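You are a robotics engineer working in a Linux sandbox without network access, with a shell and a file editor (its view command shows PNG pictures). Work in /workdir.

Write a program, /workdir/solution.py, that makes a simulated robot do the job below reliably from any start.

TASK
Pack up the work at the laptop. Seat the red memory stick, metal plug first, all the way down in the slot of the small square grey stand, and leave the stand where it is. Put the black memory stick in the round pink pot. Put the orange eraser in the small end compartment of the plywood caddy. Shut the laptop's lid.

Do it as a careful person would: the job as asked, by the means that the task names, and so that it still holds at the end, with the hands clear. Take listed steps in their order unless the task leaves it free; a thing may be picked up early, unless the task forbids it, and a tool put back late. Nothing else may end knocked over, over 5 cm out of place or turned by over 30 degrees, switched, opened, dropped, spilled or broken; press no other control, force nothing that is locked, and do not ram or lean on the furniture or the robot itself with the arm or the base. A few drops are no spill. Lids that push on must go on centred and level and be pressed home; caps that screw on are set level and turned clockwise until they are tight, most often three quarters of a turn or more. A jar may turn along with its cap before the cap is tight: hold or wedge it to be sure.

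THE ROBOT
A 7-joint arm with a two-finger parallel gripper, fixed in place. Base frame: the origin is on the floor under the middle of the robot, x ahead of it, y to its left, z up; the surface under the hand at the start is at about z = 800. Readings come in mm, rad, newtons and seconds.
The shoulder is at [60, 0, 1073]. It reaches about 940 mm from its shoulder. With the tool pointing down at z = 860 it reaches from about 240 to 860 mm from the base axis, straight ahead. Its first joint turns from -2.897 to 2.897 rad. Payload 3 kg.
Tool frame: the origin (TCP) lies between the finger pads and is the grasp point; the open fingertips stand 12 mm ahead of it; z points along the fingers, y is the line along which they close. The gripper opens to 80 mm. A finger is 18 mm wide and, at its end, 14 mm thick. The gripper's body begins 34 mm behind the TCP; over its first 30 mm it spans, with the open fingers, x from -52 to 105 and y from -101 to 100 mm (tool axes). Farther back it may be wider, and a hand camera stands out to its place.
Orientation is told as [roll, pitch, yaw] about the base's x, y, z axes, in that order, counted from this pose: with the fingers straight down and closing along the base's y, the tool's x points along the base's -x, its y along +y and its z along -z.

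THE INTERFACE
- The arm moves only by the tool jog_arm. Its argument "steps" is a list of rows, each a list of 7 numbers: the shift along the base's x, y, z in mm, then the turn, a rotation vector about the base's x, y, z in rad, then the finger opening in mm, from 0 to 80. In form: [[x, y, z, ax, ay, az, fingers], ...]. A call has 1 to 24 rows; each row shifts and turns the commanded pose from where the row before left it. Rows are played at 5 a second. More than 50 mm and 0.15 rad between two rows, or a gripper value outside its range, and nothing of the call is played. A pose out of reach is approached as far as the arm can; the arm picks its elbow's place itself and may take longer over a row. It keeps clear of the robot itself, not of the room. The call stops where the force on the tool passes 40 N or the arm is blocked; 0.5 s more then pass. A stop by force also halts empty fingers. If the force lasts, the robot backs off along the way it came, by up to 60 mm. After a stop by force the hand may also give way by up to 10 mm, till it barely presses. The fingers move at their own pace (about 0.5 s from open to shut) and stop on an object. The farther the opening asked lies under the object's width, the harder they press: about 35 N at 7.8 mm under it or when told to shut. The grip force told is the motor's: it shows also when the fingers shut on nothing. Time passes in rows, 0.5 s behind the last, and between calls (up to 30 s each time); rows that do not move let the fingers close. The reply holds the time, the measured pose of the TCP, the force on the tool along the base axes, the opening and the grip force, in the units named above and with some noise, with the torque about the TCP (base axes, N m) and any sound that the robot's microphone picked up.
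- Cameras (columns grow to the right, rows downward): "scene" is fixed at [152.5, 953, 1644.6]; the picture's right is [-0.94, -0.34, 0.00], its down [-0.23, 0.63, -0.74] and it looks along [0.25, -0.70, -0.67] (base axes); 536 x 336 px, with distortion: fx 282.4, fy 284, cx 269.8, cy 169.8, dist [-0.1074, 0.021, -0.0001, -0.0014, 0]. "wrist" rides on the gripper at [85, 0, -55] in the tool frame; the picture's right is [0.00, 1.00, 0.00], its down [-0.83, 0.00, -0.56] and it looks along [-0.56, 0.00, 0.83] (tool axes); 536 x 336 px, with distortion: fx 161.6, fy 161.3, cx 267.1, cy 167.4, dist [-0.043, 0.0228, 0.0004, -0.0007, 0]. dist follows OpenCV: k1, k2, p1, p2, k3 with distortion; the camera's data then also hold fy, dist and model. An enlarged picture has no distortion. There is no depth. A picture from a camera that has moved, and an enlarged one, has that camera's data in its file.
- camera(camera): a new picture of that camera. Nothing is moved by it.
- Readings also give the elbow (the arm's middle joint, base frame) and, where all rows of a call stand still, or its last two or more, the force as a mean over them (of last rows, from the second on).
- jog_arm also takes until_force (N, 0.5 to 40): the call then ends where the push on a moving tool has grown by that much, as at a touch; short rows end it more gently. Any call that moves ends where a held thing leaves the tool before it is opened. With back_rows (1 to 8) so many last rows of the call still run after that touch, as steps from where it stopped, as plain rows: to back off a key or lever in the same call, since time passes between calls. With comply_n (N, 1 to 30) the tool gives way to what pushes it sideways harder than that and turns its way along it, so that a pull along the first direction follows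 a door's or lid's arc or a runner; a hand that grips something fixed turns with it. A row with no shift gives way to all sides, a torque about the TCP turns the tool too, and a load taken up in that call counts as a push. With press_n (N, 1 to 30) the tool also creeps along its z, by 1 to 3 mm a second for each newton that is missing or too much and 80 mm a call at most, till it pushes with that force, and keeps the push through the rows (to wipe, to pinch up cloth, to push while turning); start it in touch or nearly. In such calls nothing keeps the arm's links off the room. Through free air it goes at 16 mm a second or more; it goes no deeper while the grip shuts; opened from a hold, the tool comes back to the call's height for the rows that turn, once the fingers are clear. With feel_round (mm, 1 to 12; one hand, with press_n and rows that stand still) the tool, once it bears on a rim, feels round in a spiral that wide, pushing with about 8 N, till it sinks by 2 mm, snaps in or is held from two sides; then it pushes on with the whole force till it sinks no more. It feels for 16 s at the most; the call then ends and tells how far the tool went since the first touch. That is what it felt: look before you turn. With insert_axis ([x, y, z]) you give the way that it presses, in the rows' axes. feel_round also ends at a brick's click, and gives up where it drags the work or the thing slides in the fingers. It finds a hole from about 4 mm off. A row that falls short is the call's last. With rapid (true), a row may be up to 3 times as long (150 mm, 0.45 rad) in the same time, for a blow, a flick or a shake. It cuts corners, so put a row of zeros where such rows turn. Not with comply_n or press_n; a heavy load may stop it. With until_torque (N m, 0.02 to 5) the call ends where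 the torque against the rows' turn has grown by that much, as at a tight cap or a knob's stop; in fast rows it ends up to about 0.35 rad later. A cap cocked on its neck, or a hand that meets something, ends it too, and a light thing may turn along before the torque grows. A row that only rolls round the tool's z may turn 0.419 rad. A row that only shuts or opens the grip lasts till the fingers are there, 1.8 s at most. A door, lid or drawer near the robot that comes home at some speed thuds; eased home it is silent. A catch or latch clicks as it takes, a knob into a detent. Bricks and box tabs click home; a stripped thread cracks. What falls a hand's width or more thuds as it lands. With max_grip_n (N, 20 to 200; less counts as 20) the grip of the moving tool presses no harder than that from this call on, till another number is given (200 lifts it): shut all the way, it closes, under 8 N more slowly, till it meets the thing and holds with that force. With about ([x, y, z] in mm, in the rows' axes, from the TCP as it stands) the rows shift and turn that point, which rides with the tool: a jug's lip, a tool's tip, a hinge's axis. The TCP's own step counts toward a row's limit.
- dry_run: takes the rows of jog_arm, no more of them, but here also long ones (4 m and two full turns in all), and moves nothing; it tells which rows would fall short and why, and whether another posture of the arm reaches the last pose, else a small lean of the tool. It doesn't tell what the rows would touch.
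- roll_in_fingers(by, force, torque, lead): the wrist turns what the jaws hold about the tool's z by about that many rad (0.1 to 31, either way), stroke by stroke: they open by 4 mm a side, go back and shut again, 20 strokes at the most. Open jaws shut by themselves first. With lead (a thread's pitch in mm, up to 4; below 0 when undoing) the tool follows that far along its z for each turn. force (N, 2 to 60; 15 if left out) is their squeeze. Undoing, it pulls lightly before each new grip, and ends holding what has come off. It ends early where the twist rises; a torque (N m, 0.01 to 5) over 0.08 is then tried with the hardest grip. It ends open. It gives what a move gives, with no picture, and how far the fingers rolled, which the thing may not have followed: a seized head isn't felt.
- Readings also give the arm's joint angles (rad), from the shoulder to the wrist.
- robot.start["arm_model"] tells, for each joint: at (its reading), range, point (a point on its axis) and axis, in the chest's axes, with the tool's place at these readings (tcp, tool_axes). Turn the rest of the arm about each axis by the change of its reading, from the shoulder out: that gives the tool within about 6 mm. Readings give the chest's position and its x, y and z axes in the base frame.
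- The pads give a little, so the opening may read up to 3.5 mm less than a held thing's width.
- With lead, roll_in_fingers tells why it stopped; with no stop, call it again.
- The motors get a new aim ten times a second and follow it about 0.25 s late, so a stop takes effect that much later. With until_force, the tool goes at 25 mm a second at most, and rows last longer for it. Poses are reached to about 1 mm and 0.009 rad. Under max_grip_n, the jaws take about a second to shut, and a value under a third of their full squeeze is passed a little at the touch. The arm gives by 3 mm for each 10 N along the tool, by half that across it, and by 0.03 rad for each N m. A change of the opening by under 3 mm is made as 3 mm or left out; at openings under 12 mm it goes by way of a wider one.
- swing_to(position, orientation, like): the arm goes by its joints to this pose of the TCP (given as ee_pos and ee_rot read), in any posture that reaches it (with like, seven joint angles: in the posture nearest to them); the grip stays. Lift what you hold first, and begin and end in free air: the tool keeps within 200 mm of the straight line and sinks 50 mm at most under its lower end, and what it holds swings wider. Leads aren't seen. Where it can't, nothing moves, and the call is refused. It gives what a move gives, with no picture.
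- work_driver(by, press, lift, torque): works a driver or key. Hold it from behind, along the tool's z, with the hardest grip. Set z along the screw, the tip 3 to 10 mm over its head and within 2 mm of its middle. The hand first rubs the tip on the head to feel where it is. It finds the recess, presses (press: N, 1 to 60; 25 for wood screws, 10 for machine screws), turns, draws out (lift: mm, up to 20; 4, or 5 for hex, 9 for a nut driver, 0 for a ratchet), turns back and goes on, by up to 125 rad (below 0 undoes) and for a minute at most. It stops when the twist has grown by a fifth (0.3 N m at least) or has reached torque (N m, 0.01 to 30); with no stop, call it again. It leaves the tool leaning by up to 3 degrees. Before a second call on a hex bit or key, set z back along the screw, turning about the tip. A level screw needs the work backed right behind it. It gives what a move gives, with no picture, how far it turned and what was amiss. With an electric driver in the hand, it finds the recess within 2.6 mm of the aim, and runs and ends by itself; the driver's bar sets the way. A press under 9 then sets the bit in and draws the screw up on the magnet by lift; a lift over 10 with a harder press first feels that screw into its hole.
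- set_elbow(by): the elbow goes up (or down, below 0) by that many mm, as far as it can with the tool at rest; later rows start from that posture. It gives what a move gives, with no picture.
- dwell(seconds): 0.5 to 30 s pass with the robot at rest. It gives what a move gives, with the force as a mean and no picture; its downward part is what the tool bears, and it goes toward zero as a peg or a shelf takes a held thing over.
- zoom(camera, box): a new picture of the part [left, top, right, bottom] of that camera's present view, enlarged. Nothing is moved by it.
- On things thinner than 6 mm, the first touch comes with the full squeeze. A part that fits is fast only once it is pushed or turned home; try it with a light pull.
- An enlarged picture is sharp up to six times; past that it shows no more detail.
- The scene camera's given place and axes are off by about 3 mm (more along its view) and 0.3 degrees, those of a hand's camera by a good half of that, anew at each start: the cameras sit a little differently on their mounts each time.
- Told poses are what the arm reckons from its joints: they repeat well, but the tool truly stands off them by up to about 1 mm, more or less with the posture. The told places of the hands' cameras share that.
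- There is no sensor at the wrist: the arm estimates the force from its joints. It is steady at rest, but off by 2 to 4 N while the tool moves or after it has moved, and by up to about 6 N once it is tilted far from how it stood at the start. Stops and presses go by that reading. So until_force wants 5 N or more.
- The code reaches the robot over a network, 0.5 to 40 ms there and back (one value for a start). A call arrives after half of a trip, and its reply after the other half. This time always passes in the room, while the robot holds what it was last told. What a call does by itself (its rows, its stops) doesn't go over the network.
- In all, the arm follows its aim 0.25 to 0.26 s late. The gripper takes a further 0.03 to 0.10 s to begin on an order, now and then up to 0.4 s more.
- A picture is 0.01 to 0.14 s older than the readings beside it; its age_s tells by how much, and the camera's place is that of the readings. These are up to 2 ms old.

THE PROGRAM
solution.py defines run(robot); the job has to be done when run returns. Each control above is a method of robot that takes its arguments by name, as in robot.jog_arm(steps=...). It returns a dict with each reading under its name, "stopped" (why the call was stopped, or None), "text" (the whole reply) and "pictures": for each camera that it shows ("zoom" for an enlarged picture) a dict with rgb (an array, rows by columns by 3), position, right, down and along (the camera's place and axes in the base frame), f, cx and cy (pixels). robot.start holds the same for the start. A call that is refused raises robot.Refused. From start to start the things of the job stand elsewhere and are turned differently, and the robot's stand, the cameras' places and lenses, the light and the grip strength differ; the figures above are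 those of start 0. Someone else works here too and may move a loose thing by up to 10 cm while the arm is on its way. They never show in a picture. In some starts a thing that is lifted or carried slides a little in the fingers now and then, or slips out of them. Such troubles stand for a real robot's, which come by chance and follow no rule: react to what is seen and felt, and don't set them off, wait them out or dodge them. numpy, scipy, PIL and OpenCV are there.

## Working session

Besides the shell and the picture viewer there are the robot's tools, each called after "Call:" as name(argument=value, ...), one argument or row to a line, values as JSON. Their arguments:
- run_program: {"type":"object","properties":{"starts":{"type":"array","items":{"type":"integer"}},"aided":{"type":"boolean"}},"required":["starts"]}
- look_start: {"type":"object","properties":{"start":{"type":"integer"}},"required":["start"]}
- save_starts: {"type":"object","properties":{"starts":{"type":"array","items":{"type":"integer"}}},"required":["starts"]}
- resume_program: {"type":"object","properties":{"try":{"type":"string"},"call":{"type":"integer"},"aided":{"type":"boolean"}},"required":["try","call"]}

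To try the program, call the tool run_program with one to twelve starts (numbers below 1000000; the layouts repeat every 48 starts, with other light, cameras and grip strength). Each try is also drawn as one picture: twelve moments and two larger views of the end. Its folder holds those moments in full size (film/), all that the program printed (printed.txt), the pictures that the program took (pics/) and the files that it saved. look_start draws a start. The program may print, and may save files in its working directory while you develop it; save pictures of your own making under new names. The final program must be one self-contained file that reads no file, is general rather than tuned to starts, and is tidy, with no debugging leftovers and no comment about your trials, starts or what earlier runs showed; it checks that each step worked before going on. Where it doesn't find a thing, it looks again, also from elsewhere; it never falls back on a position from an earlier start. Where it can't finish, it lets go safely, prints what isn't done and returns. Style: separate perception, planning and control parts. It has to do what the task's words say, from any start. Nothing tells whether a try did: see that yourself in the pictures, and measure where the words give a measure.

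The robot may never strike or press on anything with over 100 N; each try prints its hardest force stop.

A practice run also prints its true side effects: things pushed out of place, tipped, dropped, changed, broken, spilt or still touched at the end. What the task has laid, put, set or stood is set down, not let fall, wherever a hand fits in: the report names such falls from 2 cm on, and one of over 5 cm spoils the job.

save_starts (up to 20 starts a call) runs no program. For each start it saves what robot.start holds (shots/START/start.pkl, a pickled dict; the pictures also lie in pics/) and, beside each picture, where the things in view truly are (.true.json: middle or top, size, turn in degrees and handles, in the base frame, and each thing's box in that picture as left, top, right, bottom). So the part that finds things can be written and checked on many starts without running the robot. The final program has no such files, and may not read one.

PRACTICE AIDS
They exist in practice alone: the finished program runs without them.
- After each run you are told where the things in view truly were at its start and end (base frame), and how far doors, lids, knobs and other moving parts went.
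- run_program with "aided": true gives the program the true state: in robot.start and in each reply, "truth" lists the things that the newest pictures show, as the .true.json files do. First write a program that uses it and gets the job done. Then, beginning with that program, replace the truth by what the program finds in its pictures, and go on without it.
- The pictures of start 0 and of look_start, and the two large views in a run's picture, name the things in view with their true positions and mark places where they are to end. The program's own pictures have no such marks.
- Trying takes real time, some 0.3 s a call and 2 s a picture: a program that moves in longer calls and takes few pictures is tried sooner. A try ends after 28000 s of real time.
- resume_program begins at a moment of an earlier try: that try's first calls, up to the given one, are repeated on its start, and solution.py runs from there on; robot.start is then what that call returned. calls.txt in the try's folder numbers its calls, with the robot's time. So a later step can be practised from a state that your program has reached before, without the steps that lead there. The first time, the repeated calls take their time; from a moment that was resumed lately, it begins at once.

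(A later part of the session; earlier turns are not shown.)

View /workdir/dev/end_049.png

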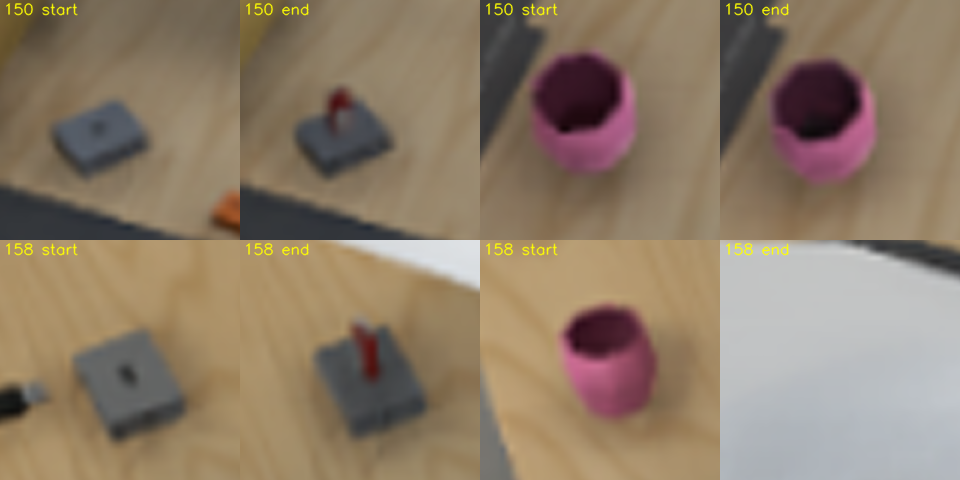

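Call:
run_program(
  starts=[40,41,42,43,44,45,46,47,161,162,163,164],
  aided=false,
)

```text
start 40: the program ran to its end; ended at 322 s after 197 calls; force stops 0; side effects: eraser was let fall 2 cm into its place; picture: runs/050_start40/film.png
truly, at the start (base frame, mm): red memory stick middle [308.0, 252.0, 804.0], turned -45.0 degrees; memory stick stand middle [442.0, 155.0, 808.0], turned 117.0 degrees; memory stick middle [209.0, 323.0, 804.0], turned -45.0 degrees; printed pot middle [293.0, 392.0, 822.0], turned 64.0 degrees; eraser middle [715.0, 352.0, 806.0], turned -57.0 degrees; plywood caddy middle [775.0, 464.0, 833.0], turned -46.0 degrees; laptop lid middle [755.0, 138.0, 919.0], turned to 100.0 degrees (shut 0.0, open 125.0); laptop middle [665.0, 48.0, 805.0], turned -45.0 degrees
truly, at the end (base frame, mm): red memory stick middle [444.0, 154.0, 830.0], turned -63.0 degrees; memory stick stand middle [444.0, 154.0, 808.0], turned 117.0 degrees; memory stick middle [283.0, 388.0, 829.0], turned -43.0 degrees; printed pot middle [292.0, 392.0, 822.0], turned 63.0 degrees; eraser middle [848.0, 377.0, 810.0], turned 96.0 degrees; plywood caddy middle [775.0, 464.0, 833.0], turned -46.0 degrees; laptop lid middle [665.0, 48.0, 813.0], turned to -0.0 degrees (shut 0.0, open 125.0); laptop middle [665.0, 48.0, 805.0], turned -45.0 degrees
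truly, parts that move: laptop lid turns from 0 (shut) to 125 (open) degrees: 100 at the start, -0 to 100 on the way, -0 at the end; pliers handle turns from 0 (shut) to 28 (open) degrees: 0 at the start, 0 to 0 on the way, 0 at the end
The job is done.

start 41: the program ran to its end; ended at 317 s after 195 calls; force stops 0; side effects: none; picture: runs/050_start41/film.png
truly, at the start (base frame, mm): red memory stick middle [190.0, 346.0, 804.0], turned 0.0 degrees; memory stick stand middle [367.0, 523.0, 808.0], turned -87.0 degrees; memory stick middle [70.0, 326.0, 804.0], turned 0.0 degrees; printed pot middle [109.0, 423.0, 822.0], turned -177.0 degrees; eraser middle [414.0, 731.0, 806.0], turned 141.0 degrees; plywood caddy middle [297.0, 878.0, 833.0], turned 179.0 degrees; laptop lid middle [586.0, 581.0, 919.0], turned to 100.0 degrees (shut 0.0, open 125.0)
truly, at the end (base frame, mm): red memory stick middle [366.0, 522.0, 830.0], turned -87.0 degrees; memory stick stand middle [366.0, 522.0, 808.0], turned -86.0 degrees; memory stick middle [101.0, 431.0, 829.0], turned -119.0 degrees; printed pot middle [108.0, 424.0, 822.0], turned -177.0 degrees; eraser middle [183.0, 847.0, 835.0], turned 48.0 degrees; plywood caddy middle [297.0, 878.0, 833.0], turned 179.0 degrees; laptop lid middle [586.0, 454.0, 813.0], turned to -0.0 degrees (shut 0.0, open 125.0); laptop middle [586.0, 454.0, 805.0], turned 0.0 degrees
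truly, parts that move: laptop lid turns from 0 (shut) to 125 (open) degrees: 100 at the start, -0 to 100 on the way, -0 at the end; pliers handle turns from 0 (shut) to 28 (open) degrees: 0 at the start, 0 to 0 on the way, 0 at the end
Setbacks on the way: the eraser slipped out of the fingers
The job is done.

start 42: the program ran to its end; ended at 248 s after 154 calls; force stops 0; side effects: none; picture: runs/050_start42/film.png
truly, at the start (base frame, mm): red memory stick middle [308.0, 252.0, 804.0], turned -45.0 degrees; memory stick stand middle [303.0, 394.0, 808.0], turned -44.0 degrees; memory stick middle [209.0, 322.0, 804.0], turned -45.0 degrees; printed pot middle [76.0, 586.0, 822.0], turned -23.0 degrees; eraser middle [636.0, 370.0, 806.0], turned -55.0 degrees; plywood caddy middle [761.0, 532.0, 833.0], turned 129.0 degrees; laptop lid middle [755.0, 138.0, 919.0], turned to 100.0 degrees (shut 0.0, open 125.0)
truly, at the end (base frame, mm): red memory stick middle [303.0, 395.0, 830.0], turned -44.0 degrees; memory stick stand middle [303.0, 395.0, 808.0], turned -44.0 degrees; printed pot middle [74.0, 586.0, 822.0], turned -23.0 degrees; eraser middle [667.0, 596.0, 835.0], turned -65.0 degrees; plywood caddy middle [761.0, 532.0, 833.0], turned 129.0 degrees; laptop lid middle [665.0, 48.0, 813.0], turned to -0.0 degrees (shut 0.0, open 125.0); laptop middle [665.0, 48.0, 805.0], turned -45.0 degrees
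truly, parts that move: laptop lid turns from 0 (shut) to 125 (open) degrees: 100 at the start, -0 to 100 on the way, -0 at the end; pliers handle turns from 0 (shut) to 28 (open) degrees: 0 at the start, 0 to 0 on the way, 0 at the end; spray cleaner trigger turns from 0 (shut) to 20 (open) degrees: -0 at the start, -0 to -0 on the way, -0 at the end
The job is done.

start 43: the program ran to its end; ended at 276 s after 178 calls; force stops 0; side effects: none; picture: runs/050_start43/film.png
truly, at the start (base frame, mm): red memory stick middle [308.0, 181.0, 804.0], turned -45.0 degrees; memory stick stand middle [295.0, 322.0, 808.0], turned -89.0 degrees; memory stick middle [209.0, 252.0, 804.0], turned -45.0 degrees; printed pot middle [42.0, 520.0, 822.0], turned -54.0 degrees; eraser middle [542.0, 238.0, 806.0], turned 108.0 degrees; plywood caddy middle [732.0, 353.0, 833.0], turned -141.0 degrees; laptop lid middle [755.0, 67.0, 919.0], turned to 100.0 degrees (shut 0.0, open 125.0)
truly, at the end (base frame, mm): red memory stick middle [295.0, 322.0, 830.0], turned -89.0 degrees; memory stick stand middle [295.0, 322.0, 808.0], turned -88.0 degrees; memory stick middle [37.0, 516.0, 822.0], turned -50.0 degrees; printed pot middle [39.0, 518.0, 822.0], turned -55.0 degrees; eraser middle [628.0, 300.0, 810.0], turned -141.0 degrees; plywood caddy middle [732.0, 353.0, 833.0], turned -141.0 degrees; laptop lid middle [665.0, -23.0, 813.0], turned to -0.0 degrees (shut 0.0, open 125.0); laptop middle [665.0, -23.0, 805.0], turned -45.0 degrees; coiled usb lead middle [678.0, 309.0, 867.0], turned -41.0 degrees
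truly, parts that move: laptop lid turns from 0 (shut) to 125 (open) degrees: 100 at the start, -0 to 100 on the way, -0 at the end; pliers handle turns from 0 (shut) to 28 (open) degrees: 0 at the start, 0 to 0 on the way, 0 at the end; spray cleaner trigger turns from 0 (shut) to 20 (open) degrees: -0 at the start, -0 to -0 on the way, -0 at the end
Setbacks on the way: the eraser has been moved
The job is done.

start 44: the program ran to its end; ended at 484 s after 325 calls; force stops 0; side effects: none; picture: runs/050_start44/film.png
truly, at the start (base frame, mm): red memory stick middle [308.0, 252.0, 804.0], turned -45.0 degrees; memory stick stand middle [390.0, 47.0, 808.0], turned -115.0 degrees; memory stick middle [209.0, 323.0, 804.0], turned -45.0 degrees; printed pot middle [324.0, 347.0, 822.0], turned -58.0 degrees; eraser middle [679.0, 387.0, 806.0], turned 76.0 degrees; plywood caddy middle [703.0, 567.0, 833.0], turned 140.0 degrees; laptop lid middle [755.0, 138.0, 919.0], turned to 100.0 degrees (shut 0.0, open 125.0)
truly, at the end (base frame, mm): red memory stick middle [406.0, 52.0, 830.0], turned -115.0 degrees; memory stick stand middle [406.0, 51.0, 808.0], turned -115.0 degrees; printed pot middle [324.0, 346.0, 822.0], turned -58.0 degrees; eraser middle [624.0, 650.0, 823.0], turned -26.0 degrees; plywood caddy middle [703.0, 567.0, 833.0], turned 140.0 degrees; laptop lid middle [665.0, 48.0, 813.0], turned to -0.0 degrees (shut 0.0, open 125.0); laptop middle [665.0, 48.0, 805.0], turned -45.0 degrees
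truly, parts that move: laptop lid turns from 0 (shut) to 125 (open) degrees: 100 at the start, -0 to 100 on the way, -0 at the end; pliers handle turns from 0 (shut) to 28 (open) degrees: 0 at the start, 0 to 0 on the way, 0 at the end
Setbacks on the way: the red stick slipped out of the fingers; the plug doesn't go into the slot; the eraser slipped out of the fingers
The job is done.

start 45: the program ran to its end; ended at 312 s after 198 calls; force stops 0; side effects: eraser was let fall 3 cm into its place; picture: runs/050_start45/film.png
truly, at the start (base frame, mm): red memory stick middle [238.0, 322.0, 804.0], turned -45.0 degrees; memory stick stand middle [273.0, 188.0, 808.0], turned -127.0 degrees; memory stick middle [139.0, 393.0, 804.0], turned -45.0 degrees; printed pot middle [143.0, 526.0, 822.0], turned -7.0 degrees; eraser middle [676.0, 475.0, 806.0], turned -145.0 degrees; plywood caddy middle [618.0, 688.0, 833.0], turned -45.0 degrees; laptop lid middle [684.0, 209.0, 919.0], turned to 100.0 degrees (shut 0.0, open 125.0)
truly, at the end (base frame, mm): red memory stick middle [276.0, 188.0, 830.0], turned -126.0 degrees; memory stick stand middle [276.0, 188.0, 808.0], turned -126.0 degrees; printed pot middle [144.0, 526.0, 822.0], turned -7.0 degrees; eraser middle [696.0, 605.0, 810.0], turned -90.0 degrees; plywood caddy middle [618.0, 688.0, 833.0], turned -45.0 degrees; laptop lid middle [594.0, 119.0, 813.0], turned to -0.0 degrees (shut 0.0, open 125.0); laptop middle [594.0, 119.0, 805.0], turned -45.0 degrees
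truly, parts that move: laptop lid turns from 0 (shut) to 125 (open) degrees: 100 at the start, -0 to 100 on the way, -0 at the end; pliers handle turns from 0 (shut) to 28 (open) degrees: 0 at the start, 0 to 0 on the way, 0 at the end
Setbacks on the way: the eraser has been moved
The job is done.

start 46: the program ran to its end; ended at 267 s after 166 calls; force stops 0; side effects: none; picture: runs/050_start46/film.png
truly, at the start (base frame, mm): red memory stick middle [237.0, 323.0, 804.0], turned -45.0 degrees; memory stick stand middle [150.0, 299.0, 808.0], turned 103.0 degrees; memory stick middle [138.0, 393.0, 804.0], turned -45.0 degrees; printed pot middle [94.0, 462.0, 822.0], turned -106.0 degrees; eraser middle [464.0, 312.0, 806.0], turned 1.0 degrees; plywood caddy middle [566.0, 654.0, 833.0], turned 134.0 degrees; laptop lid middle [684.0, 209.0, 919.0], turned to 100.0 degrees (shut 0.0, open 125.0)
truly, at the end (base frame, mm): red memory stick middle [151.0, 300.0, 830.0], turned -77.0 degrees; memory stick stand middle [151.0, 300.0, 808.0], turned 103.0 degrees; printed pot middle [94.0, 459.0, 822.0], turned -107.0 degrees; eraser middle [483.0, 733.0, 810.0], turned -49.0 degrees; plywood caddy middle [566.0, 654.0, 833.0], turned 134.0 degrees; laptop lid middle [594.0, 119.0, 813.0], turned to -0.0 degrees (shut 0.0, open 125.0); laptop middle [594.0, 119.0, 805.0], turned -45.0 degrees
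truly, parts that move: laptop lid turns from 0 (shut) to 125 (open) degrees: 100 at the start, -0 to 100 on the way, -0 at the end; pliers handle turns from 0 (shut) to 28 (open) degrees: 0 at the start, 0 to 0 on the way, 0 at the end
The job is done.

start 47: the program ran to its end; ended at 278 s after 172 calls; force stops 0; side effects: none; picture: runs/050_start47/film.png
truly, at the start (base frame, mm): red memory stick middle [308.0, 252.0, 804.0], turned -45.0 degrees; memory stick stand middle [397.0, 296.0, 808.0], turned -11.0 degrees; memory stick middle [209.0, 322.0, 804.0], turned -45.0 degrees; printed pot middle [33.0, 600.0, 822.0], turned -164.0 degrees; eraser middle [610.0, 386.0, 806.0], turned 40.0 degrees; plywood caddy middle [647.0, 569.0, 833.0], turned -38.0 degrees; laptop lid middle [755.0, 138.0, 919.0], turned to 100.0 degrees (shut 0.0, open 125.0)
truly, at the end (base frame, mm): red memory stick middle [399.0, 296.0, 830.0], turned -11.0 degrees; memory stick stand middle [398.0, 296.0, 808.0], turned -11.0 degrees; memory stick middle [25.0, 592.0, 828.0], turned -54.0 degrees; printed pot middle [30.0, 600.0, 822.0], turned -165.0 degrees; eraser middle [727.0, 486.0, 823.0], turned 127.0 degrees; plywood caddy middle [647.0, 569.0, 833.0], turned -38.0 degrees; laptop lid middle [665.0, 48.0, 813.0], turned to -0.0 degrees (shut 0.0, open 125.0); laptop middle [665.0, 48.0, 805.0], turned -45.0 degrees
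truly, parts that move: laptop lid turns from 0 (shut) to 125 (open) degrees: 100 at the start, -0 to 100 on the way, -0 at the end; pliers handle turns from 0 (shut) to 28 (open) degrees: 0 at the start, 0 to 0 on the way, 0 at the end; spray cleaner trigger turns from 0 (shut) to 20 (open) degrees: -0 at the start, -0 to -0 on the way, -0 at the end
Setbacks on the way: the red stick slipped out of the fingers
The job is done.

start 161: the program ran to its end; ended at 287 s after 182 calls; force stops 0; side effects: none; picture: runs/050_start161/film.png
truly, at the start (base frame, mm): red memory stick middle [346.0, 210.0, 804.0], turned -90.0 degrees; memory stick stand middle [588.0, 88.0, 808.0], turned 90.0 degrees; memory stick middle [326.0, 330.0, 804.0], turned -90.0 degrees; printed pot middle [446.0, 522.0, 822.0], turned 78.0 degrees; eraser middle [766.0, 196.0, 806.0], turned 109.0 degrees; plywood caddy middle [874.0, 200.0, 833.0], turned -90.0 degrees; laptop lid middle [581.0, -187.0, 919.0], turned to 100.0 degrees (shut 0.0, open 125.0)
truly, at the end (base frame, mm): red memory stick middle [589.0, 88.0, 830.0], turned -89.0 degrees; memory stick stand middle [589.0, 88.0, 808.0], turned 91.0 degrees; memory stick middle [456.0, 527.0, 828.0], turned 83.0 degrees; printed pot middle [449.0, 522.0, 822.0], turned 79.0 degrees; eraser middle [853.0, 86.0, 824.0], turned -113.0 degrees; plywood caddy middle [874.0, 200.0, 833.0], turned -90.0 degrees; laptop lid middle [454.0, -187.0, 813.0], turned to -0.0 degrees (shut 0.0, open 125.0); laptop middle [454.0, -187.0, 805.0], turned -90.0 degrees
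truly, parts that move: laptop lid turns from 0 (shut) to 125 (open) degrees: 100 at the start, -0 to 100 on the way, -0 at the end; pliers handle turns from 0 (shut) to 28 (open) degrees: 0 at the start, 0 to 0 on the way, 0 at the end; spray cleaner trigger turns from 0 (shut) to 20 (open) degrees: -0 at the start, -0 to -0 on the way, -0 at the end
The job is done.

start 162: the program ran to its end; ended at 247 s after 159 calls; force stops 0; side effects: none; picture: runs/050_start162/film.png
truly, at the start (base frame, mm): red memory stick middle [346.0, 210.0, 804.0], turned -90.0 degrees; memory stick stand middle [309.0, 155.0, 808.0], turned 133.0 degrees; memory stick middle [326.0, 330.0, 804.0], turned -90.0 degrees; printed pot middle [255.0, 442.0, 822.0], turned -102.0 degrees; eraser middle [398.0, 5.0, 806.0], turned -176.0 degrees; plywood caddy middle [874.0, 200.0, 833.0], turned -90.0 degrees; laptop lid middle [581.0, -187.0, 919.0], turned to 100.0 degrees (shut 0.0, open 125.0)
truly, at the end (base frame, mm): red memory stick middle [310.0, 155.0, 830.0], turned -47.0 degrees; memory stick stand middle [310.0, 155.0, 808.0], turned 133.0 degrees; memory stick middle [246.0, 443.0, 826.0], turned -79.0 degrees; printed pot middle [252.0, 442.0, 822.0], turned -104.0 degrees; eraser middle [856.0, 86.0, 824.0], turned -113.0 degrees; plywood caddy middle [874.0, 200.0, 833.0], turned -90.0 degrees; laptop lid middle [454.0, -187.0, 813.0], turned to -0.0 degrees (shut 0.0, open 125.0); laptop middle [454.0, -187.0, 805.0], turned -90.0 degrees
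truly, parts that move: laptop lid turns from 0 (shut) to 125 (open) degrees: 100 at the start, -0 to 100 on the way, -0 at the end; pliers handle turns from 0 (shut) to 28 (open) degrees: 0 at the start, 0 to 0 on the way, 0 at the end
The job is done.

start 163: the program ran to its end; ended at 254 s after 163 calls; force stops 0; side effects: none; picture: runs/050_start163/film.png
truly, at the start (base frame, mm): red memory stick middle [237.0, 323.0, 804.0], turned -45.0 degrees; memory stick stand middle [472.0, 279.0, 808.0], turned -156.0 degrees; memory stick middle [138.0, 393.0, 804.0], turned -45.0 degrees; printed pot middle [124.0, 534.0, 822.0], turned -112.0 degrees; eraser middle [363.0, 327.0, 806.0], turned 70.0 degrees; plywood caddy middle [611.0, 683.0, 833.0], turned -51.0 degrees; laptop lid middle [684.0, 209.0, 919.0], turned to 100.0 degrees (shut 0.0, open 125.0)
truly, at the end (base frame, mm): red memory stick middle [473.0, 282.0, 830.0], turned 23.0 degrees; memory stick stand middle [472.0, 282.0, 808.0], turned -157.0 degrees; printed pot middle [125.0, 533.0, 822.0], turned -112.0 degrees; eraser middle [679.0, 592.0, 823.0], turned 102.0 degrees; plywood caddy middle [611.0, 683.0, 833.0], turned -51.0 degrees; laptop lid middle [594.0, 119.0, 813.0], turned to -0.0 degrees (shut 0.0, open 125.0); laptop middle [594.0, 119.0, 805.0], turned -45.0 degrees
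truly, parts that move: laptop lid turns from 0 (shut) to 125 (open) degrees: 100 at the start, -0 to 100 on the way, -0 at the end; pliers handle turns from 0 (shut) to 28 (open) degrees: 0 at the start, 0 to 0 on the way, 0 at the end
The job is done.

start 164: the program ran to its end; ended at 243 s after 148 calls; force stops 0; side effects: eraser was let fall 2 cm into its place; picture: runs/050_start164/film.png
truly, at the start (base frame, mm): red memory stick middle [396.0, 160.0, 804.0], turned -90.0 degrees; memory stick stand middle [411.0, 75.0, 808.0], turned -158.0 degrees; memory stick middle [376.0, 280.0, 804.0], turned -90.0 degrees; printed pot middle [421.0, 525.0, 822.0], turned -37.0 degrees; eraser middle [565.0, 31.0, 806.0], turned -44.0 degrees; plywood caddy middle [858.0, 165.0, 833.0], turned 94.0 degrees; laptop lid middle [631.0, -236.0, 919.0], turned to 100.0 degrees (shut 0.0, open 125.0)
truly, at the end (base frame, mm): red memory stick middle [411.0, 74.0, 830.0], turned -158.0 degrees; memory stick stand middle [412.0, 74.0, 808.0], turned -158.0 degrees; memory stick middle [430.0, 526.0, 829.0], turned 61.0 degrees; printed pot middle [421.0, 525.0, 822.0], turned -37.0 degrees; eraser middle [831.0, 277.0, 810.0], turned -89.0 degrees; plywood caddy middle [858.0, 165.0, 833.0], turned 94.0 degrees; laptop lid middle [504.0, -236.0, 813.0], turned to -0.0 degrees (shut 0.0, open 125.0); laptop middle [504.0, -236.0, 805.0], turned -90.0 degrees
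truly, parts that move: laptop lid turns from 0 (shut) to 125 (open) degrees: 100 at the start, -0 to 100 on the way, -0 at the end; pliers handle turns from 0 (shut) to 28 (open) degrees: 0 at the start, 0 to 0 on the way, 0 at the end
The job is done.
```

```bash
cd /workdir && python3 dev/sheet.py 050 '{"40":[[444,154],[292,392],[848,377]],"41":[[366,522],[108,424],[183,847]],"42":[[303,395],[74,586],[667,596]],"43":[[295,322],[39,518],[628,300]],"44":[[406,51],[324,346],[624,650]],"45":[[276,188],[144,526],[696,605]],"46":[[151,300],[94,459],[483,733]],"47":[[398,296],[30,600],[727,486]],"161":[[589,88],[449,522],[853,86]],"162":[[310,155],[252,442],[856,86]],"163":[[472,282],[125,533],[679,592]],"164":[[412,74],[421,525],[831,277]]}'; awk '{printf "%s:%s:%s ", $1,$2,substr($4,1,3)}' runs/050_start44/calls.txt; echo; ls runs/050_start44/pics | grep png | tr '\n' ' '; cat dev/dbg.py | head -150
```

```text
1:0.0:cam 2:0.1:cam 3:0.1:cam 4:2.3:swi 5:3.8:swi 6:5.3:swi 7:5.3:cam 8:6.8:jog 9:6.8:cam 10:8.4:swi 11:9.9:swi 12:9.9:cam 13:11.5:jog 14:11.5:cam 15:13.3:swi 16:13.3:cam 17:14.8:jog 18:14.8:cam 19:16.3:swi 20:17.8:swi 21:17.8:cam 22:19.4:jog 23:19.4:cam 24:29.1:swi 25:31.6:swi 26:31.6:cam 27:34.6:swi 28:36.5:swi 29:36.5:zoo 30:38.7:swi 31:40.6:swi 32:42.6:swi 33:42.6:zoo 34:44.6:swi 35:46.0:swi 36:46.0:zoo 37:49.1:swi 38:50.8:swi 39:51.7:swi 40:51.8:zoo 41:53.9:swi 42:55.4:swi 43:55.4:zoo 44:57.8:swi 45:57.8:zoo 46:61.4:swi 47:61.4:zoo 48:65.1:jog 49:68.2:swi 50:70.1:swi 51:71.9:swi 52:73.5:swi 53:74.9:swi 54:74.9:zoo 55:78.0:jog 56:79.4:jog 57:80.8:jog 58:83.2:swi 59:85.1:swi 60:86.6:swi 61:88.2:swi 62:89.2:swi 63:89.2:cam 64:91.4:swi 65:91.4:zoo 66:94.9:jog 67:96.3:swi 68:96.3:zoo 69:98.6:jog 70:100.0:jog 71:101.1:jog 72:102.9:swi 73:104.7:swi 74:106.4:swi 75:108.5:jog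 76:110.5:jog 77:112.2:jog 78:113.5:jog 79:115.8:jog 80:117.8:swi 81:117.8:zoo 82:120.3:swi 83:121.8:swi 84:121.8:zoo 85:124.2:jog 86:125.8:jog 87:126.9:jog 88:128.8:swi 89:130.4:swi 90:132.1:swi 91:133.7:swi 92:135.8:jog 93:137.8:jog 94:139.0:jog 95:140.3:jog 96:142.6:jog 97:144.5:swi 98:144.5:zoo 99:148.2:swi 100:149.6:swi 101:149.6:zoo 102:151.9:jog 103:153.2:jog 104:154.3:jog 105:156.1:swi 106:157.7:swi 107:159.4:swi 108:161.0:swi 109:163.1:jog 110:165.3:jog 111:166.5:jog 112:167.8:jog 113:170.1:jog 114:171.7:swi 115:171.7:zoo 116:174.4:swi 117:176.0:swi 118:176.0:zoo 119:178.4:jog 120:179.7:jog 121:180.8:jog 122:182.6:swi 123:184.2:swi 124:185.8:swi 125:187.4:swi 126:189.4:jog 127:191.9:jog 128:193.0:jog 129:194.4:jog 130:196.8:jog 131:198.9:swi 132:198.9:zoo 133:200.7:swi 134:200.7:zoo 135:202.7:swi 136:204.1:swi 137:204.1:zoo 138:206.4:jog 139:207.8:jog 140:208.9:jog 141:209.8:swi 142:211.5:swi 143:211.5:zoo 144:213.3:jog 145:216.2:jog 146:216.2:zoo 147:217.0:jog 148:218.1:jog 149:219.6:jog 150:220.8:jog 151:221.5:jog 152:224.4:jog 153:225.7:jog 154:225.7:zoo 155:226.4:jog 156:227.6:jog 157:229.1:jog 158:230.4:jog 159:231.6:jog 160:234.1:jog 161:235.2:jog 162:235.3:zoo 163:236.0:jog 164:237.2:jog 165:238.7:jog 166:239.8:jog 167:240.5:jog 168:243.1:jog 169:244.3:jog 170:244.3:zoo 171:245.1:jog 172:246.2:jog 173:247.7:jog 174:248.8:jog 175:249.6:jog 176:251.9:jog 177:253.1:jog 178:253.1:zoo 179:253.8:jog 180:255.0:jog 181:256.5:jog 182:257.8:jog 183:258.6:jog 184:260.9:jog 185:262.0:jog 186:262.0:zoo 187:262.8:jog 188:263.9:jog 189:265.4:jog 190:266.6:jog 191:267.3:jog 192:269.4:jog 193:270.7:jog 194:273.3:jog 195:275.7:swi 196:278.6:jog 197:280.6:jog 198:281.7:jog 199:283.0:jog 200:285.3:jog 201:287.1:swi 202:287.1:zoo 203:288.7:swi 204:288.8:zoo 205:290.9:swi 206:290.9:zoo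 207:293.2:jog 208:294.6:jog 209:295.7:jog 210:297.0:swi 211:297.0:zoo 212:298.8:jog 213:301.8:jog 214:301.9:zoo 215:302.6:jog 216:303.8:jog 217:305.3:jog 218:306.4:jog 219:307.1:jog 220:309.9:jog 221:311.4:jog 222:314.0:jog 223:317.8:jog 224:318.9:jog 225:320.2:jog 226:322.7:jog 227:322.7:zoo 228:325.1:swi 229:325.1:zoo 230:327.4:swi 231:327.5:zoo 232:329.9:swi 233:329.9:zoo 234:333.0:jog 235:334.3:jog 236:335.4:jog 237:337.3:swi 238:338.9:swi 239:340.8:swi 240:342.0:swi 241:342.0:zoo 242:344.9:jog 243:346.0:jog 244:347.3:jog 245:350.2:jog 246:352.4:swi 247:352.4:zoo 248:354.4:swi 249:356.1:swi 250:357.8:swi 251:357.8:zoo 252:359.8:swi 253:361.3:swi 254:361.3:zoo 255:364.5:jog 256:365.8:swi 257:365.8:zoo 258:368.1:jog 259:369.4:jog 260:370.7:jog 261:372.4:swi 262:373.6:swi 263:375.0:swi 264:377.1:jog 265:379.2:jog 266:380.5:jog 267:381.8:jog 268:384.1:jog 269:385.8:swi 270:387.3:swi 271:387.3:zoo 272:389.7:swi 273:391.3:swi 274:391.3:zoo 275:396.9:swi 276:398.8:swi 277:398.8:zoo 278:401.3:jog 279:402.6:jog 280:403.8:jog 281:405.7:swi 282:407.1:swi 283:408.9:swi 284:410.5:swi 285:412.1:swi 286:412.1:zoo 287:414.3:swi 288:414.4:zoo 289:414.4:cam 290:415.8:swi 291:415.8:zoo 292:421.0:jog 293:422.6:swi 294:422.7:zoo 295:425.0:jog 296:426.3:jog 297:427.4:jog 298:430.5:swi 299:432.2:swi 300:434.0:swi 301:435.7:swi 302:435.7:zoo 303:439.9:jog 304:441.0:jog 305:442.4:jog 306:446.3:jog 307:447.9:swi 308:449.2:swi 309:450.2:swi 310:450.2:zoo 311:452.4:swi 312:454.3:swi 313:456.1:swi 314:456.2:cam 315:457.8:jog 316:459.3:swi 317:460.7:swi 318:463.2:jog 319:468.5:jog 320:473.9:jog 321:475.6:jog 322:480.3:jog 323:481.6:jog 324:483.6:swi 325:483.6:cam 
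000_scene.png 000_wrist.png 001_wrist.png 002_scene.png 003_wrist.png 008_wrist.png 010_wrist.png 013_wrist.png 016_wrist.png 018_wrist.png 020_wrist.png 024_wrist.png 026_wrist.png 030_wrist.png 034_zoom.png 039_zoom.png 043_zoom.png 048_zoom.png 051_zoom.png 054_zoom.png 056_zoom.png 065_zoom.png 077_wrist.png 079_zoom.png 083_zoom.png 099_zoom.png 103_zoom.png 120_zoom.png 123_zoom.png 140_zoom.png 143_zoom.png 159_zoom.png 162_zoom.png 165_zoom.png 172_zoom.png 175_zoom.png 184_zoom.png 192_zoom.png 201_zoom.png 210_zoom.png 218_zoom.png 236_zoom.png 238_zoom.png 240_zoom.png 246_zoom.png 249_zoom.png 263_zoom.png 265_zoom.png 267_zoom.png 270_zoom.png 278_zoom.png 285_zoom.png 289_zoom.png 292_zoom.png 296_zoom.png 311_zoom.png 314_zoom.png 317_zoom.png 327_zoom.png 329_zoom.png 330_wrist.png 332_zoom.png 335_zoom.png 344_zoom.png 352_zoom.png 357_wrist.png 369_wrist.png 
# ---- development only: logging round the real program ----
import pickle,time,traceback,sys
LOG=open('log.txt','w');D=type('D',(),dict(T={},clock=0,n=0,calls=0,job=None,pic=None))
def say(*a): LOG.write(f'[{D.clock:.0f}|{D.calls}] '+' '.join(str(np.round(x,2).tolist()) if isinstance(x,(np.ndarray,float)) else str(x) for x in a)+'\n');LOG.flush()
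TN={'red stick':'red memory stick','black stick':'memory stick','stand':'memory stick stand','pot':'printed pot','caddy':'plywood caddy'}
def note(r):
    D.clock=r.get('clock',D.clock);t=r.get('truth')
    for x in (t['things'] if isinstance(t,dict) else t or []):
        o=D.T.get(x['name'])
        if o and norm(np.array(o['centre'])-x['centre'])>6 and x['name'] not in D.busy and 'lid' not in x['name'] and 'lead' not in x['name'] and 'pliers' not in x['name']: say('MOVED',x['name'],o['centre'],x['centre'])
        D.T[x['name']]=x
D.busy=set()
def patch(cls,name):
    def deco(f):
        old=getattr(cls,name) if cls else globals()[name]
        def new(*a,**k): return f(old,*a,**k)
        setattr(cls,name,new) if cls else globals().__setitem__(name,new)
    return deco
@patch(Arm,'_call')
def _(old,self,control,**kw):
    q0=self.joints
    try: r=old(self,control,**kw)
    except NoWay as e: say('REFUSED',control,self.joints,np.array(kw.get('like',0)),np.array(kw.get('position',0)),e);raise
    D.calls+=1
    if D.job and D.job.hand.load: D.busy.add(TN.get(D.job.hand.load.shape.name,'eraser'))
    note(r)
    if r.get('stopped') and 'as much as was asked' not in r['stopped']: say('STOP',control,r['stopped'][:110],r.get('ft_force'),q0,self.joints,np.array(kw.get('like',0)))
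    for l in r.get('text','').splitlines():
        if 'leant' in l: say('LEANT',l,self.joints)
    if r.get('heard'): say('heard',r['heard'])
    if control in('camera','zoom'):
        f=sys._getframe(2);names=[]
        while f and len(names)<9: names.append(f);f=f.f_back
        fr=[f for f in names if f.f_code.co_name not in('picture','photo','close_up','look_at','new','_','<listcomp>')][0]
        tag=fr.f_code.co_name.strip('_')+'_'+str(fr.f_locals.get('name',fr.f_locals.get('container',''))).split(' ')[0];D.n+=1;l=D.job and D.job.hand.load
        D.pic=f'v{D.n:03d}_{tag}'
        d=dict(pic=list(r['pictures'].values())[0],width=self.width if kw['camera']=='wrist' else None,load=l and (l.shape.name,l.in_tool.p,l.in_tool.R,l.width),
               poses=D.job and {n:(p.p,p.R) for n,p in D.job.scene.poses.items()})
        d['offset']=getattr(self,'camera_offset',np.zeros(3))*(kw['camera']=='wrist')
        if D.T: d['truth']=dict(D.T)
        pickle.dump(d,open(D.pic+'.pkl','wb'))
    return r
def err(name,pose):
    if not D.T or pose is None: return '' if pose is None else f'at {pose.p.round().tolist()} {np.degrees(pose.yaw):.0f}'
    t=truth_scene(list(D.T.values())).poses.get(name)
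    if t is None: return 'no truth'
    k=1 if name in SHAPES else 0
    a=np.degrees(wrap(heading(pose.R[:,k])-heading(t.R[:,k]),np.pi if name=='stand' or is_upright(t) and k else 2*np.pi))
    return f'err {(pose.p-t.p).round(1).tolist()} {0 if name=="pot" else a:.1f}'
@patch(None,'find_loose')
def _(old,view,name,*a):
    p=old(view,name,*a);say(D.pic,'NONE' if p is None else err(name,p));return p
@patch(None,'is_still_at')
def _(old,view,name,*a):
    p=old(view,name,*a);p or say(D.pic,'DOUBT');return p
@patch(None,'find_bench')
def _(old,v):
    p=old(v);say('bench',p and (round(np.degrees(p.yaw),1),round(norm(p.p[:2]))));return p
@patch(None,'find_lid_angle')
def _(old,v,l):
    a=old(v,l);say(D.pic,err('laptop',l),'lid',np.degrees(a));return a
@patch(None,'sight_plug')
def _(old,v,*a):
    r=old(v,*a);arm=D.job.arm
    say(D.pic,r and r[0].local(r[1].p)[:2]*np.sign(r[0].local(v.camera.p)[1]),r and np.degrees(wrap(r[1].yaw-r[0].yaw,np.pi)),'z',arm.tool.p[2],'lag',r and (r[0].R.T@(arm.tool.p-arm.aim.p))[:2]*np.sign(r[0].local(v.camera.p)[1]));return r
@patch(Seater,'_push_in')
def _(old,self,top):
    st=self.scene.poses['stand'];arm=self.arm
    say('entered',top-arm.tool.p[2],'lag',(st.R.T@(arm.tool.p-arm.aim.p))[:2]*np.sign(st.R[:,1]@arm.tool.R[:,0]));r=old(self,top);say('pushed',top-self.arm.tool.p[2],r);return r
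@patch(None,'plug_depth')
def _(old,*a):
    r=old(*a);say(D.pic,r);return r
@patch(Seater,'is_home')
def _(old,self,*a):
    r=old(self,*a);say('is_home' if r and not a else 'PRESSED' if a else 'NOT HOME',*a,self.arm.sounds,r);return r
@patch(Seater,'_lean_in')
def _(old,self,corner,*k):
    z=self.arm.tool.p[2];old(self,corner,*k);say('lean_in',corner,'sank',z-self.arm.tool.p[2])
for n in ('plan_red_upright','plan_red_into_stand','plan_black_into_pot','plan_eraser_into_caddy','plan_relocation'):
    @patch(None,n)
    def _(old,*a,n=n):
        try: t=old(*a)
        except NoWay as e: say(n,'NOWAY',e);raise
        th=t.place.tool@t.load.in_tool
        say(n,'cost %.0f+%.0f gaps %.0f %.0f mid z %.0f'%(t.pick.cost,t.place.cost,t.pick.clearance,t.place.clearance,th.place(t.load.shape.middle)[2]-800));return t
@patch(Hand,'move_in')
def _(old,self,reach,*a,**k):
    r=old(self,reach,*a,**k);r or say('touch at',self.arm.tool.p-reach.tool.p);return r
@patch(Hand,'let_go')
def _(old,self,reach,*a):
    say('let go',self.load.shape.name,self.arm.tool.p-reach.tool.p);return old(self,reach,*a)
@patch(Scout,'inspect')
def _(old,self,name,*a,**k):
    try: return old(self,name,*a,**k)
    finally: D.busy.discard(TN.get(name,name))
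for n in ('seat_red_stick','put_black_stick','put_eraser','shut_lid'):
    @patch(Job,n)
    def _(old,self,n=n):
        try: r=old(self)
        except Exception as e: say(n,'NOWAY',e,'' if isinstance(e,Setback) else traceback.format_exc());raise
        r and say(n,'DONE');return r
def run(robot):
    note(robot.start);D.job=Job(robot);t=time.process_time()
    try: undone=MAIN(D.job)
    except Exception: say(traceback.format_exc());raise
    say('END',undone,'cpu',time.process_time()-t);print(undone or 'done')
MAIN=Job.run
@patch(Hand,'drag')
def _(old,self,name,reach,shift):
    D.busy.add(TN.get(name,name));p=self.scene.poses[name].p;old(self,name,reach,shift);say('DRAG',name,p,shift,'cost',reach.cost,'went',self.scene.poses[name].p-p)
```

View /workdir/dev/sheet_050.png

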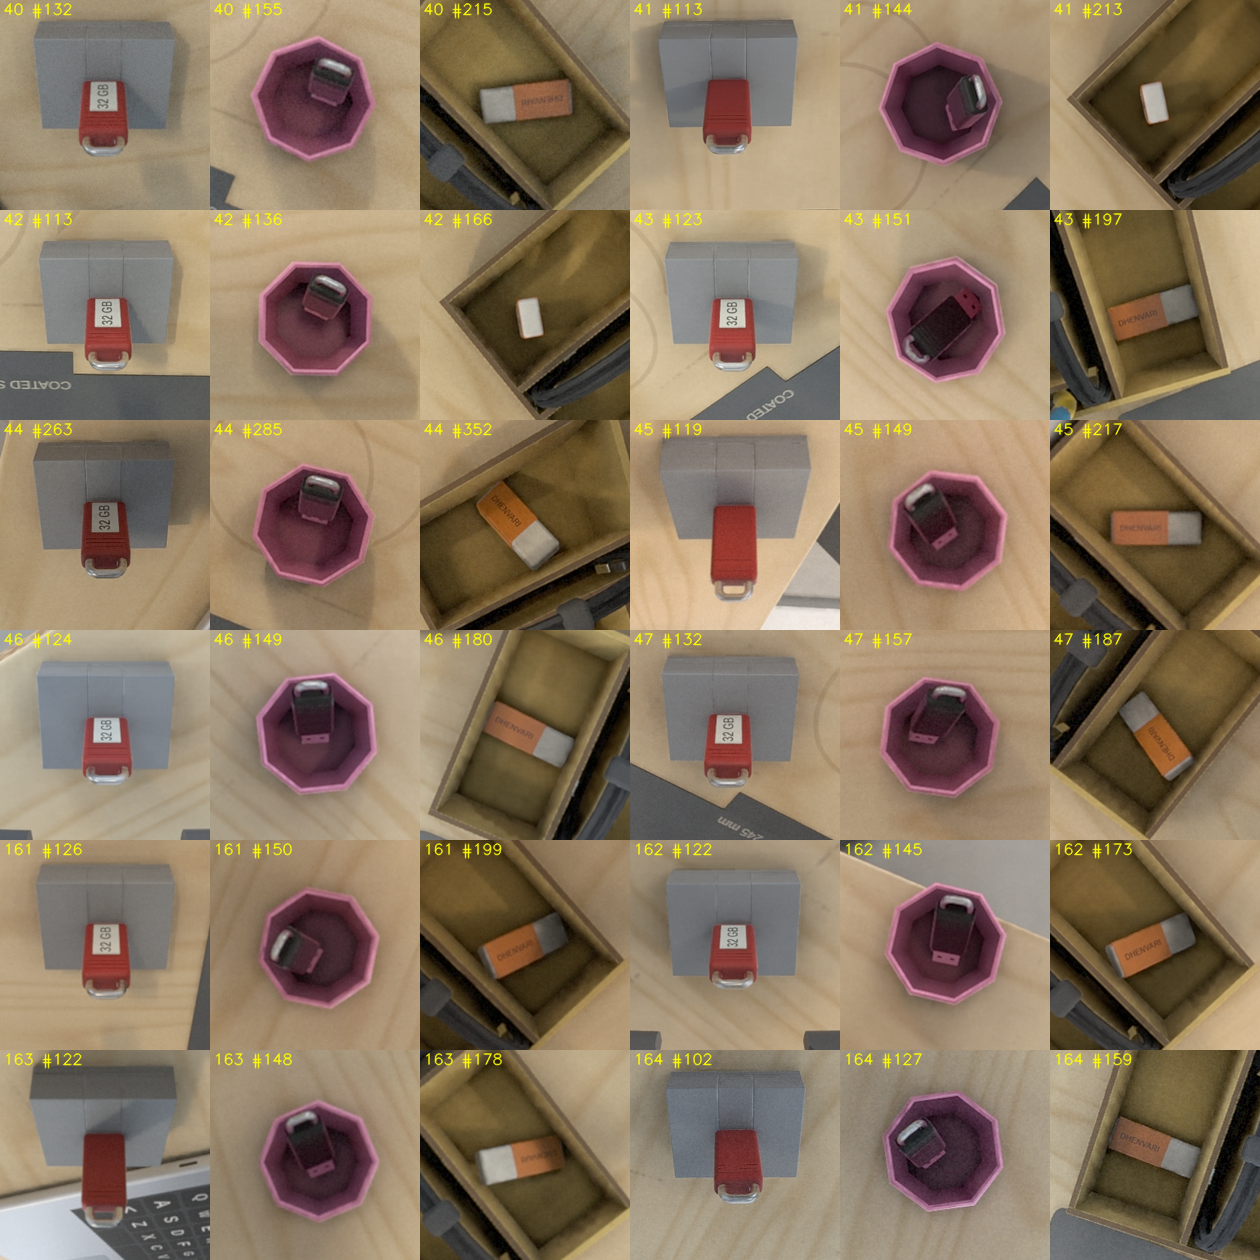

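```bash
cd /workdir && python3 - <<'EOF'
import cv2, numpy as np
ims=[]
for n in (165,172,175,184,192,201,210,218,249):
    im=cv2.imread(f'runs/050_start44/pics/{n}_zoom.png'); im=(255*(im/255.)**0.7).astype(np.uint8)
    h,w=im.shape[:2]; im=cv2.resize(im[:, (w-h)//2-20:(w+h)//2+20],(420,376),interpolation=cv2.INTER_CUBIC)
    cv2.putText(im,str(n),(3,16),0,0.6,(0,255,255),1,cv2.LINE_AA); ims.append(im)
cv2.imwrite('dev/s44.png',np.vstack([np.hstack(ims[i:i+3]) for i in (0,3,6)]))
EOF
grep -n "def sight_plug" -A48 src/43_things.py; grep -n "def corner_first" -B6 -A22 src/50_plan.py; grep -n "def plan_seat" -B30 -A40 src/50_plan.py
```

```text
288:def sight_plug(view, stand, in_tool):
289-    """For a held stick whose plug rests on the stand: the stand's pose and that of the plug's tip, or None."""
290-    stick = view.tool @ in_tool
291-    stick = stick.shifted((stand.p - stick.place([RED_STICK.ends[1], 0, 0])) * UP)
292-    stand = fit_stand(view, stand, beside_stick(view, stick), free_height=True)
293-    if stand is None:
294-        return None
295-    tip = Pose.flat(*stick.place([RED_STICK.ends[1], 0, 0])[:2], stand.p[2], heading(stick.R[:, 1]))
296-    seen = find_plug(view, tip)
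297-    return stand, tip if seen is None else Pose(seen, tip.R)
298-
299-
300-def plug_depth(view, stand):
301-    """How deep the plug of a red stick that stands over the slot reaches into it, told by the lower end of
302-    its body; None if the picture doesn't tell. The camera has to face the stick's broad side."""
303-    heights = np.arange(-2, 45, 0.1)
304-    x, z = np.meshgrid([-6.6, -6.1, -5.6, 5.6, 6.1, 6.6], heights)
305-    face = stand.place(np.stack([x, 0 * x + 3.3 * np.sign(stand.local(view.camera.p)[1]), z], -1))
306-    red, hidden = (view.sample(mask, face).mean(1) > 0.4 for mask in (view.coloured("red"), ~view.unblocked))
307-    foot = heights[red.argmax()]
308-    upper_end = (heights > foot + 25) & (heights < foot + 29)
309-    return PLUG_LENGTH - foot if foot > -1 and (red | hidden)[upper_end].any() else None
310-
311-
312-# ----- the laptop -----
313-
314-def spot_laptop(views, bench):
315-    """The open laptop, roughly: a grey palm rest before a dark keyboard, on wood. None if it doesn't show."""
316-    y, front = LAPTOP_HALF_WIDTH, -LAPTOP_DEPTH
317-    pattern = [("grey", 1.0, (front + 5, front + 85), (10 - y, y - 10)),
318-               ("black", 1.0, (front + 105, -25), (25 - y, y - 25)),
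319-               ("wood", 0.5, (front - 35, front - 10), (-y, y)), ("wood", 0.25, (front, -60), (y + 10, y + 30)),
320-               ("wood", 0.25, (front, -60), (-y - 30, -y - 10))]
321-    middle = bench.place([-350, 0, HINGE_HEIGHT])
322-    pose, score = match_pattern(views, pattern, middle, 800, bench.yaw + rad(np.arange(-45, 46, 5)), 10.0)
323-    return pose if score > 2.2 else None
324-
325-
326-def fit_laptop(view, guess):
327-    """The laptop's pose, refined on the edges of its base, or None."""
328-    edges = seen_block_edges(guess.shifted(-2 * UP), (-LAPTOP_DEPTH, 0), LAPTOP_SIDES,
329-                             HINGE_HEIGHT - 2, view.camera.p)[[0, 2, 3]] - 2 * UP
330-
331-    def pose(values):
332-        return Pose.flat(*values[:2], guess.p[2], values[2])
333-
334-    values, share = fit_edges(view, lambda values: pose(values).place(edges), np.r_[guess.p[:2], guess.yaw],
335-                              np.array([30, 30, 0.2]), np.maximum(view.scale(guess.p) * np.array([20, 10, 5, 3]), 2),
336-                              view.unblocked)
555-
556-
557-PLUG_LEAN = rad([5, 12])      # along the slot and across it
558-SLOT_CORNERS = np.stack(grid([1, -1], [1, -1], [0]), -1)
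559-
560-
561:def corner_first(corner, past, height, lean=1.0):
562-    """The pose of the plug's tip in the stand's frame when the stick leans so that this corner of it is the lowest.
563-    That corner is at this height, and so far past the same corner of the slot."""
564-    along, across = lean * PLUG_LEAN * corner[:2]
565-    R = turn_x(-across) @ turn_y(along)
566-    return Pose(corner * (np.r_[SLOT_HALF, 0] + past) + height * UP - R @ (corner * np.r_[RED_STICK.tip, 0]), R)
567-
568-
569-def plan_seat(scene, load, near):
570-    """The tool's pose with the stick home in the slot, and the way down to it. The index tells the corner of the
571-    slot towards which the hand has room to lean."""
572-    stand, (turned, k) = scene.poses["stand"], grid([0, np.pi], range(len(SLOT_CORNERS)))
573-    in_stand = seated_stick(Pose.flat(0, 0, 0, 0), turned) @ load.in_tool.inverse()
574-    leans = [stand @ corner_first(corner, 0, PLUG_LENGTH) for corner in SLOT_CORNERS[k]]
575-    leaning = Pose(np.array([lean.p for lean in leans]), np.array([lean.R for lean in leans])) @ in_stand
576-    space = Space(scene, open_for(load.width), without=[load.shape.name, "stand"])
577-    gap = space.hand_clearance(leaning) - 2
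578-    costs = np.where(gap > 3, 10 * shortfall(gap, 20) + 0.5 * space.best_postures(leaning, near, 0)[1], np.inf)
579-    reach = space.choose(stand @ in_stand, 50 * UP, costs, near, wanted=20, least=3)
580-    return replace(reach, index=k[reach.index])
581-
582-
583-def plan_push(scene, near):
539-        costs = np.where(gap > 3, 10 * shortfall(gap, 11) + 3 * (1 + tools.R[:, 2, 2]), np.inf)
540-        with suppress(NoWay):
541-            reach = space.choose(tools, 25 * unit(UP - 0.6 * tools.R[..., 2]), costs, near, wanted=11, least=3)
542-            if np.isfinite(space.follow(tools[[reach.index]].shifted(shift), reach.joints)[1][0]):
543-                return reach, shift
544-    raise NoWay(f"the hand can't get at the {shape.name}")
545-
546-
547-# ----- the stand -----
548-
549-def upright_grasps(pose):
550-    """Grasps of a stick that stands on its plug: from above, across its width, leaning either way."""
551-    tilt, flip = grid(rad([0, 10, -10, 20, 30, 40]), [0, np.pi])
552-    R = turn_z(heading(pose.R[:, 1]) + np.pi / 2 + flip) @ turn_y(-tilt) @ TOOL_DOWN
553-    tools = Pose(pose.p + (10 + 2 * np.abs(np.sin(tilt)))[:, None] * UP - 3.5 * R[..., 2], R)
554-    return Grasps(pose, tools, 3 * np.abs(tilt), 2 * RED_STICK.half[1])
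555-
556-
557-PLUG_LEAN = rad([5, 12])      # along the slot and across it
558-SLOT_CORNERS = np.stack(grid([1, -1], [1, -1], [0]), -1)
559-
560-
561-def corner_first(corner, past, height, lean=1.0):
562-    """The pose of the plug's tip in the stand's frame when the stick leans so that this corner of it is the lowest.
563-    That corner is at this height, and so far past the same corner of the slot."""
564-    along, across = lean * PLUG_LEAN * corner[:2]
565-    R = turn_x(-across) @ turn_y(along)
566-    return Pose(corner * (np.r_[SLOT_HALF, 0] + past) + height * UP - R @ (corner * np.r_[RED_STICK.tip, 0]), R)
567-
568-
569:def plan_seat(scene, load, near):
570-    """The tool's pose with the stick home in the slot, and the way down to it. The index tells the corner of the
571-    slot towards which the hand has room to lean."""
572-    stand, (turned, k) = scene.poses["stand"], grid([0, np.pi], range(len(SLOT_CORNERS)))
573-    in_stand = seated_stick(Pose.flat(0, 0, 0, 0), turned) @ load.in_tool.inverse()
574-    leans = [stand @ corner_first(corner, 0, PLUG_LENGTH) for corner in SLOT_CORNERS[k]]
575-    leaning = Pose(np.array([lean.p for lean in leans]), np.array([lean.R for lean in leans])) @ in_stand
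576-    space = Space(scene, open_for(load.width), without=[load.shape.name, "stand"])
577-    gap = space.hand_clearance(leaning) - 2
578-    costs = np.where(gap > 3, 10 * shortfall(gap, 20) + 0.5 * space.best_postures(leaning, near, 0)[1], np.inf)
579-    reach = space.choose(stand @ in_stand, 50 * UP, costs, near, wanted=20, least=3)
580-    return replace(reach, index=k[reach.index])
581-
582-
583-def plan_push(scene, near):
584-    """The shut fingertips on top of the seated stick, with the camera facing its broad side."""
585-    stand = scene.poses["stand"]
586-    flip, tilt = grid([0, np.pi], rad([5, -5, 15, -15, 30]))
587-    R = turn_z(stand.yaw + np.pi / 2 + flip) @ turn_y(-tilt) @ TOOL_DOWN
588-    top = seated_stick(stand).place([RED_STICK.ends[0], 0, 0])
589-    space = Space(scene, 0, without=[RED_STICK.name, "stand"])
590-    return space.choose(Pose(top - FINGER_TIP * R[..., 2], R), 32 * UP, 10 * np.abs(tilt), near, wanted=20, pull=0.3)
591-
592-
593-# ----- the pot and the caddy -----
594-
595-POT_RELEASE, CADDY_RELEASE = 8.0, 7.0      # how much the jaws open to let go
596-
597-
598-def fall_cost(fall):
599-    return fall / 6 + np.maximum(fall - 15, 0) / 2.5 + np.maximum(fall - 40, 0)
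600-
601-
602-def plan_into_pot(scene, load, near):
603-    """The stick hangs steeply in the pot, as low as the fingers, which can't follow it in, allow."""
604-    pot, shape, opening = scene.poses["pot"], load.shape, load.width + POT_RELEASE
605-    yaw, pitch = grid(np.arange(0, 2 * np.pi, np.pi / 12), rad(np.arange(-80, 81, 5)))
606-    R = turn_z(yaw) @ turn_y(pitch) @ TOOL_DOWN
607-    ends = load.in_tool.place([[x, 0, 0] for x in shape.ends])
608-    tip, tail = ends[np.argsort(-norm(ends))]
609-    along = R @ unit(tip - tail)
```

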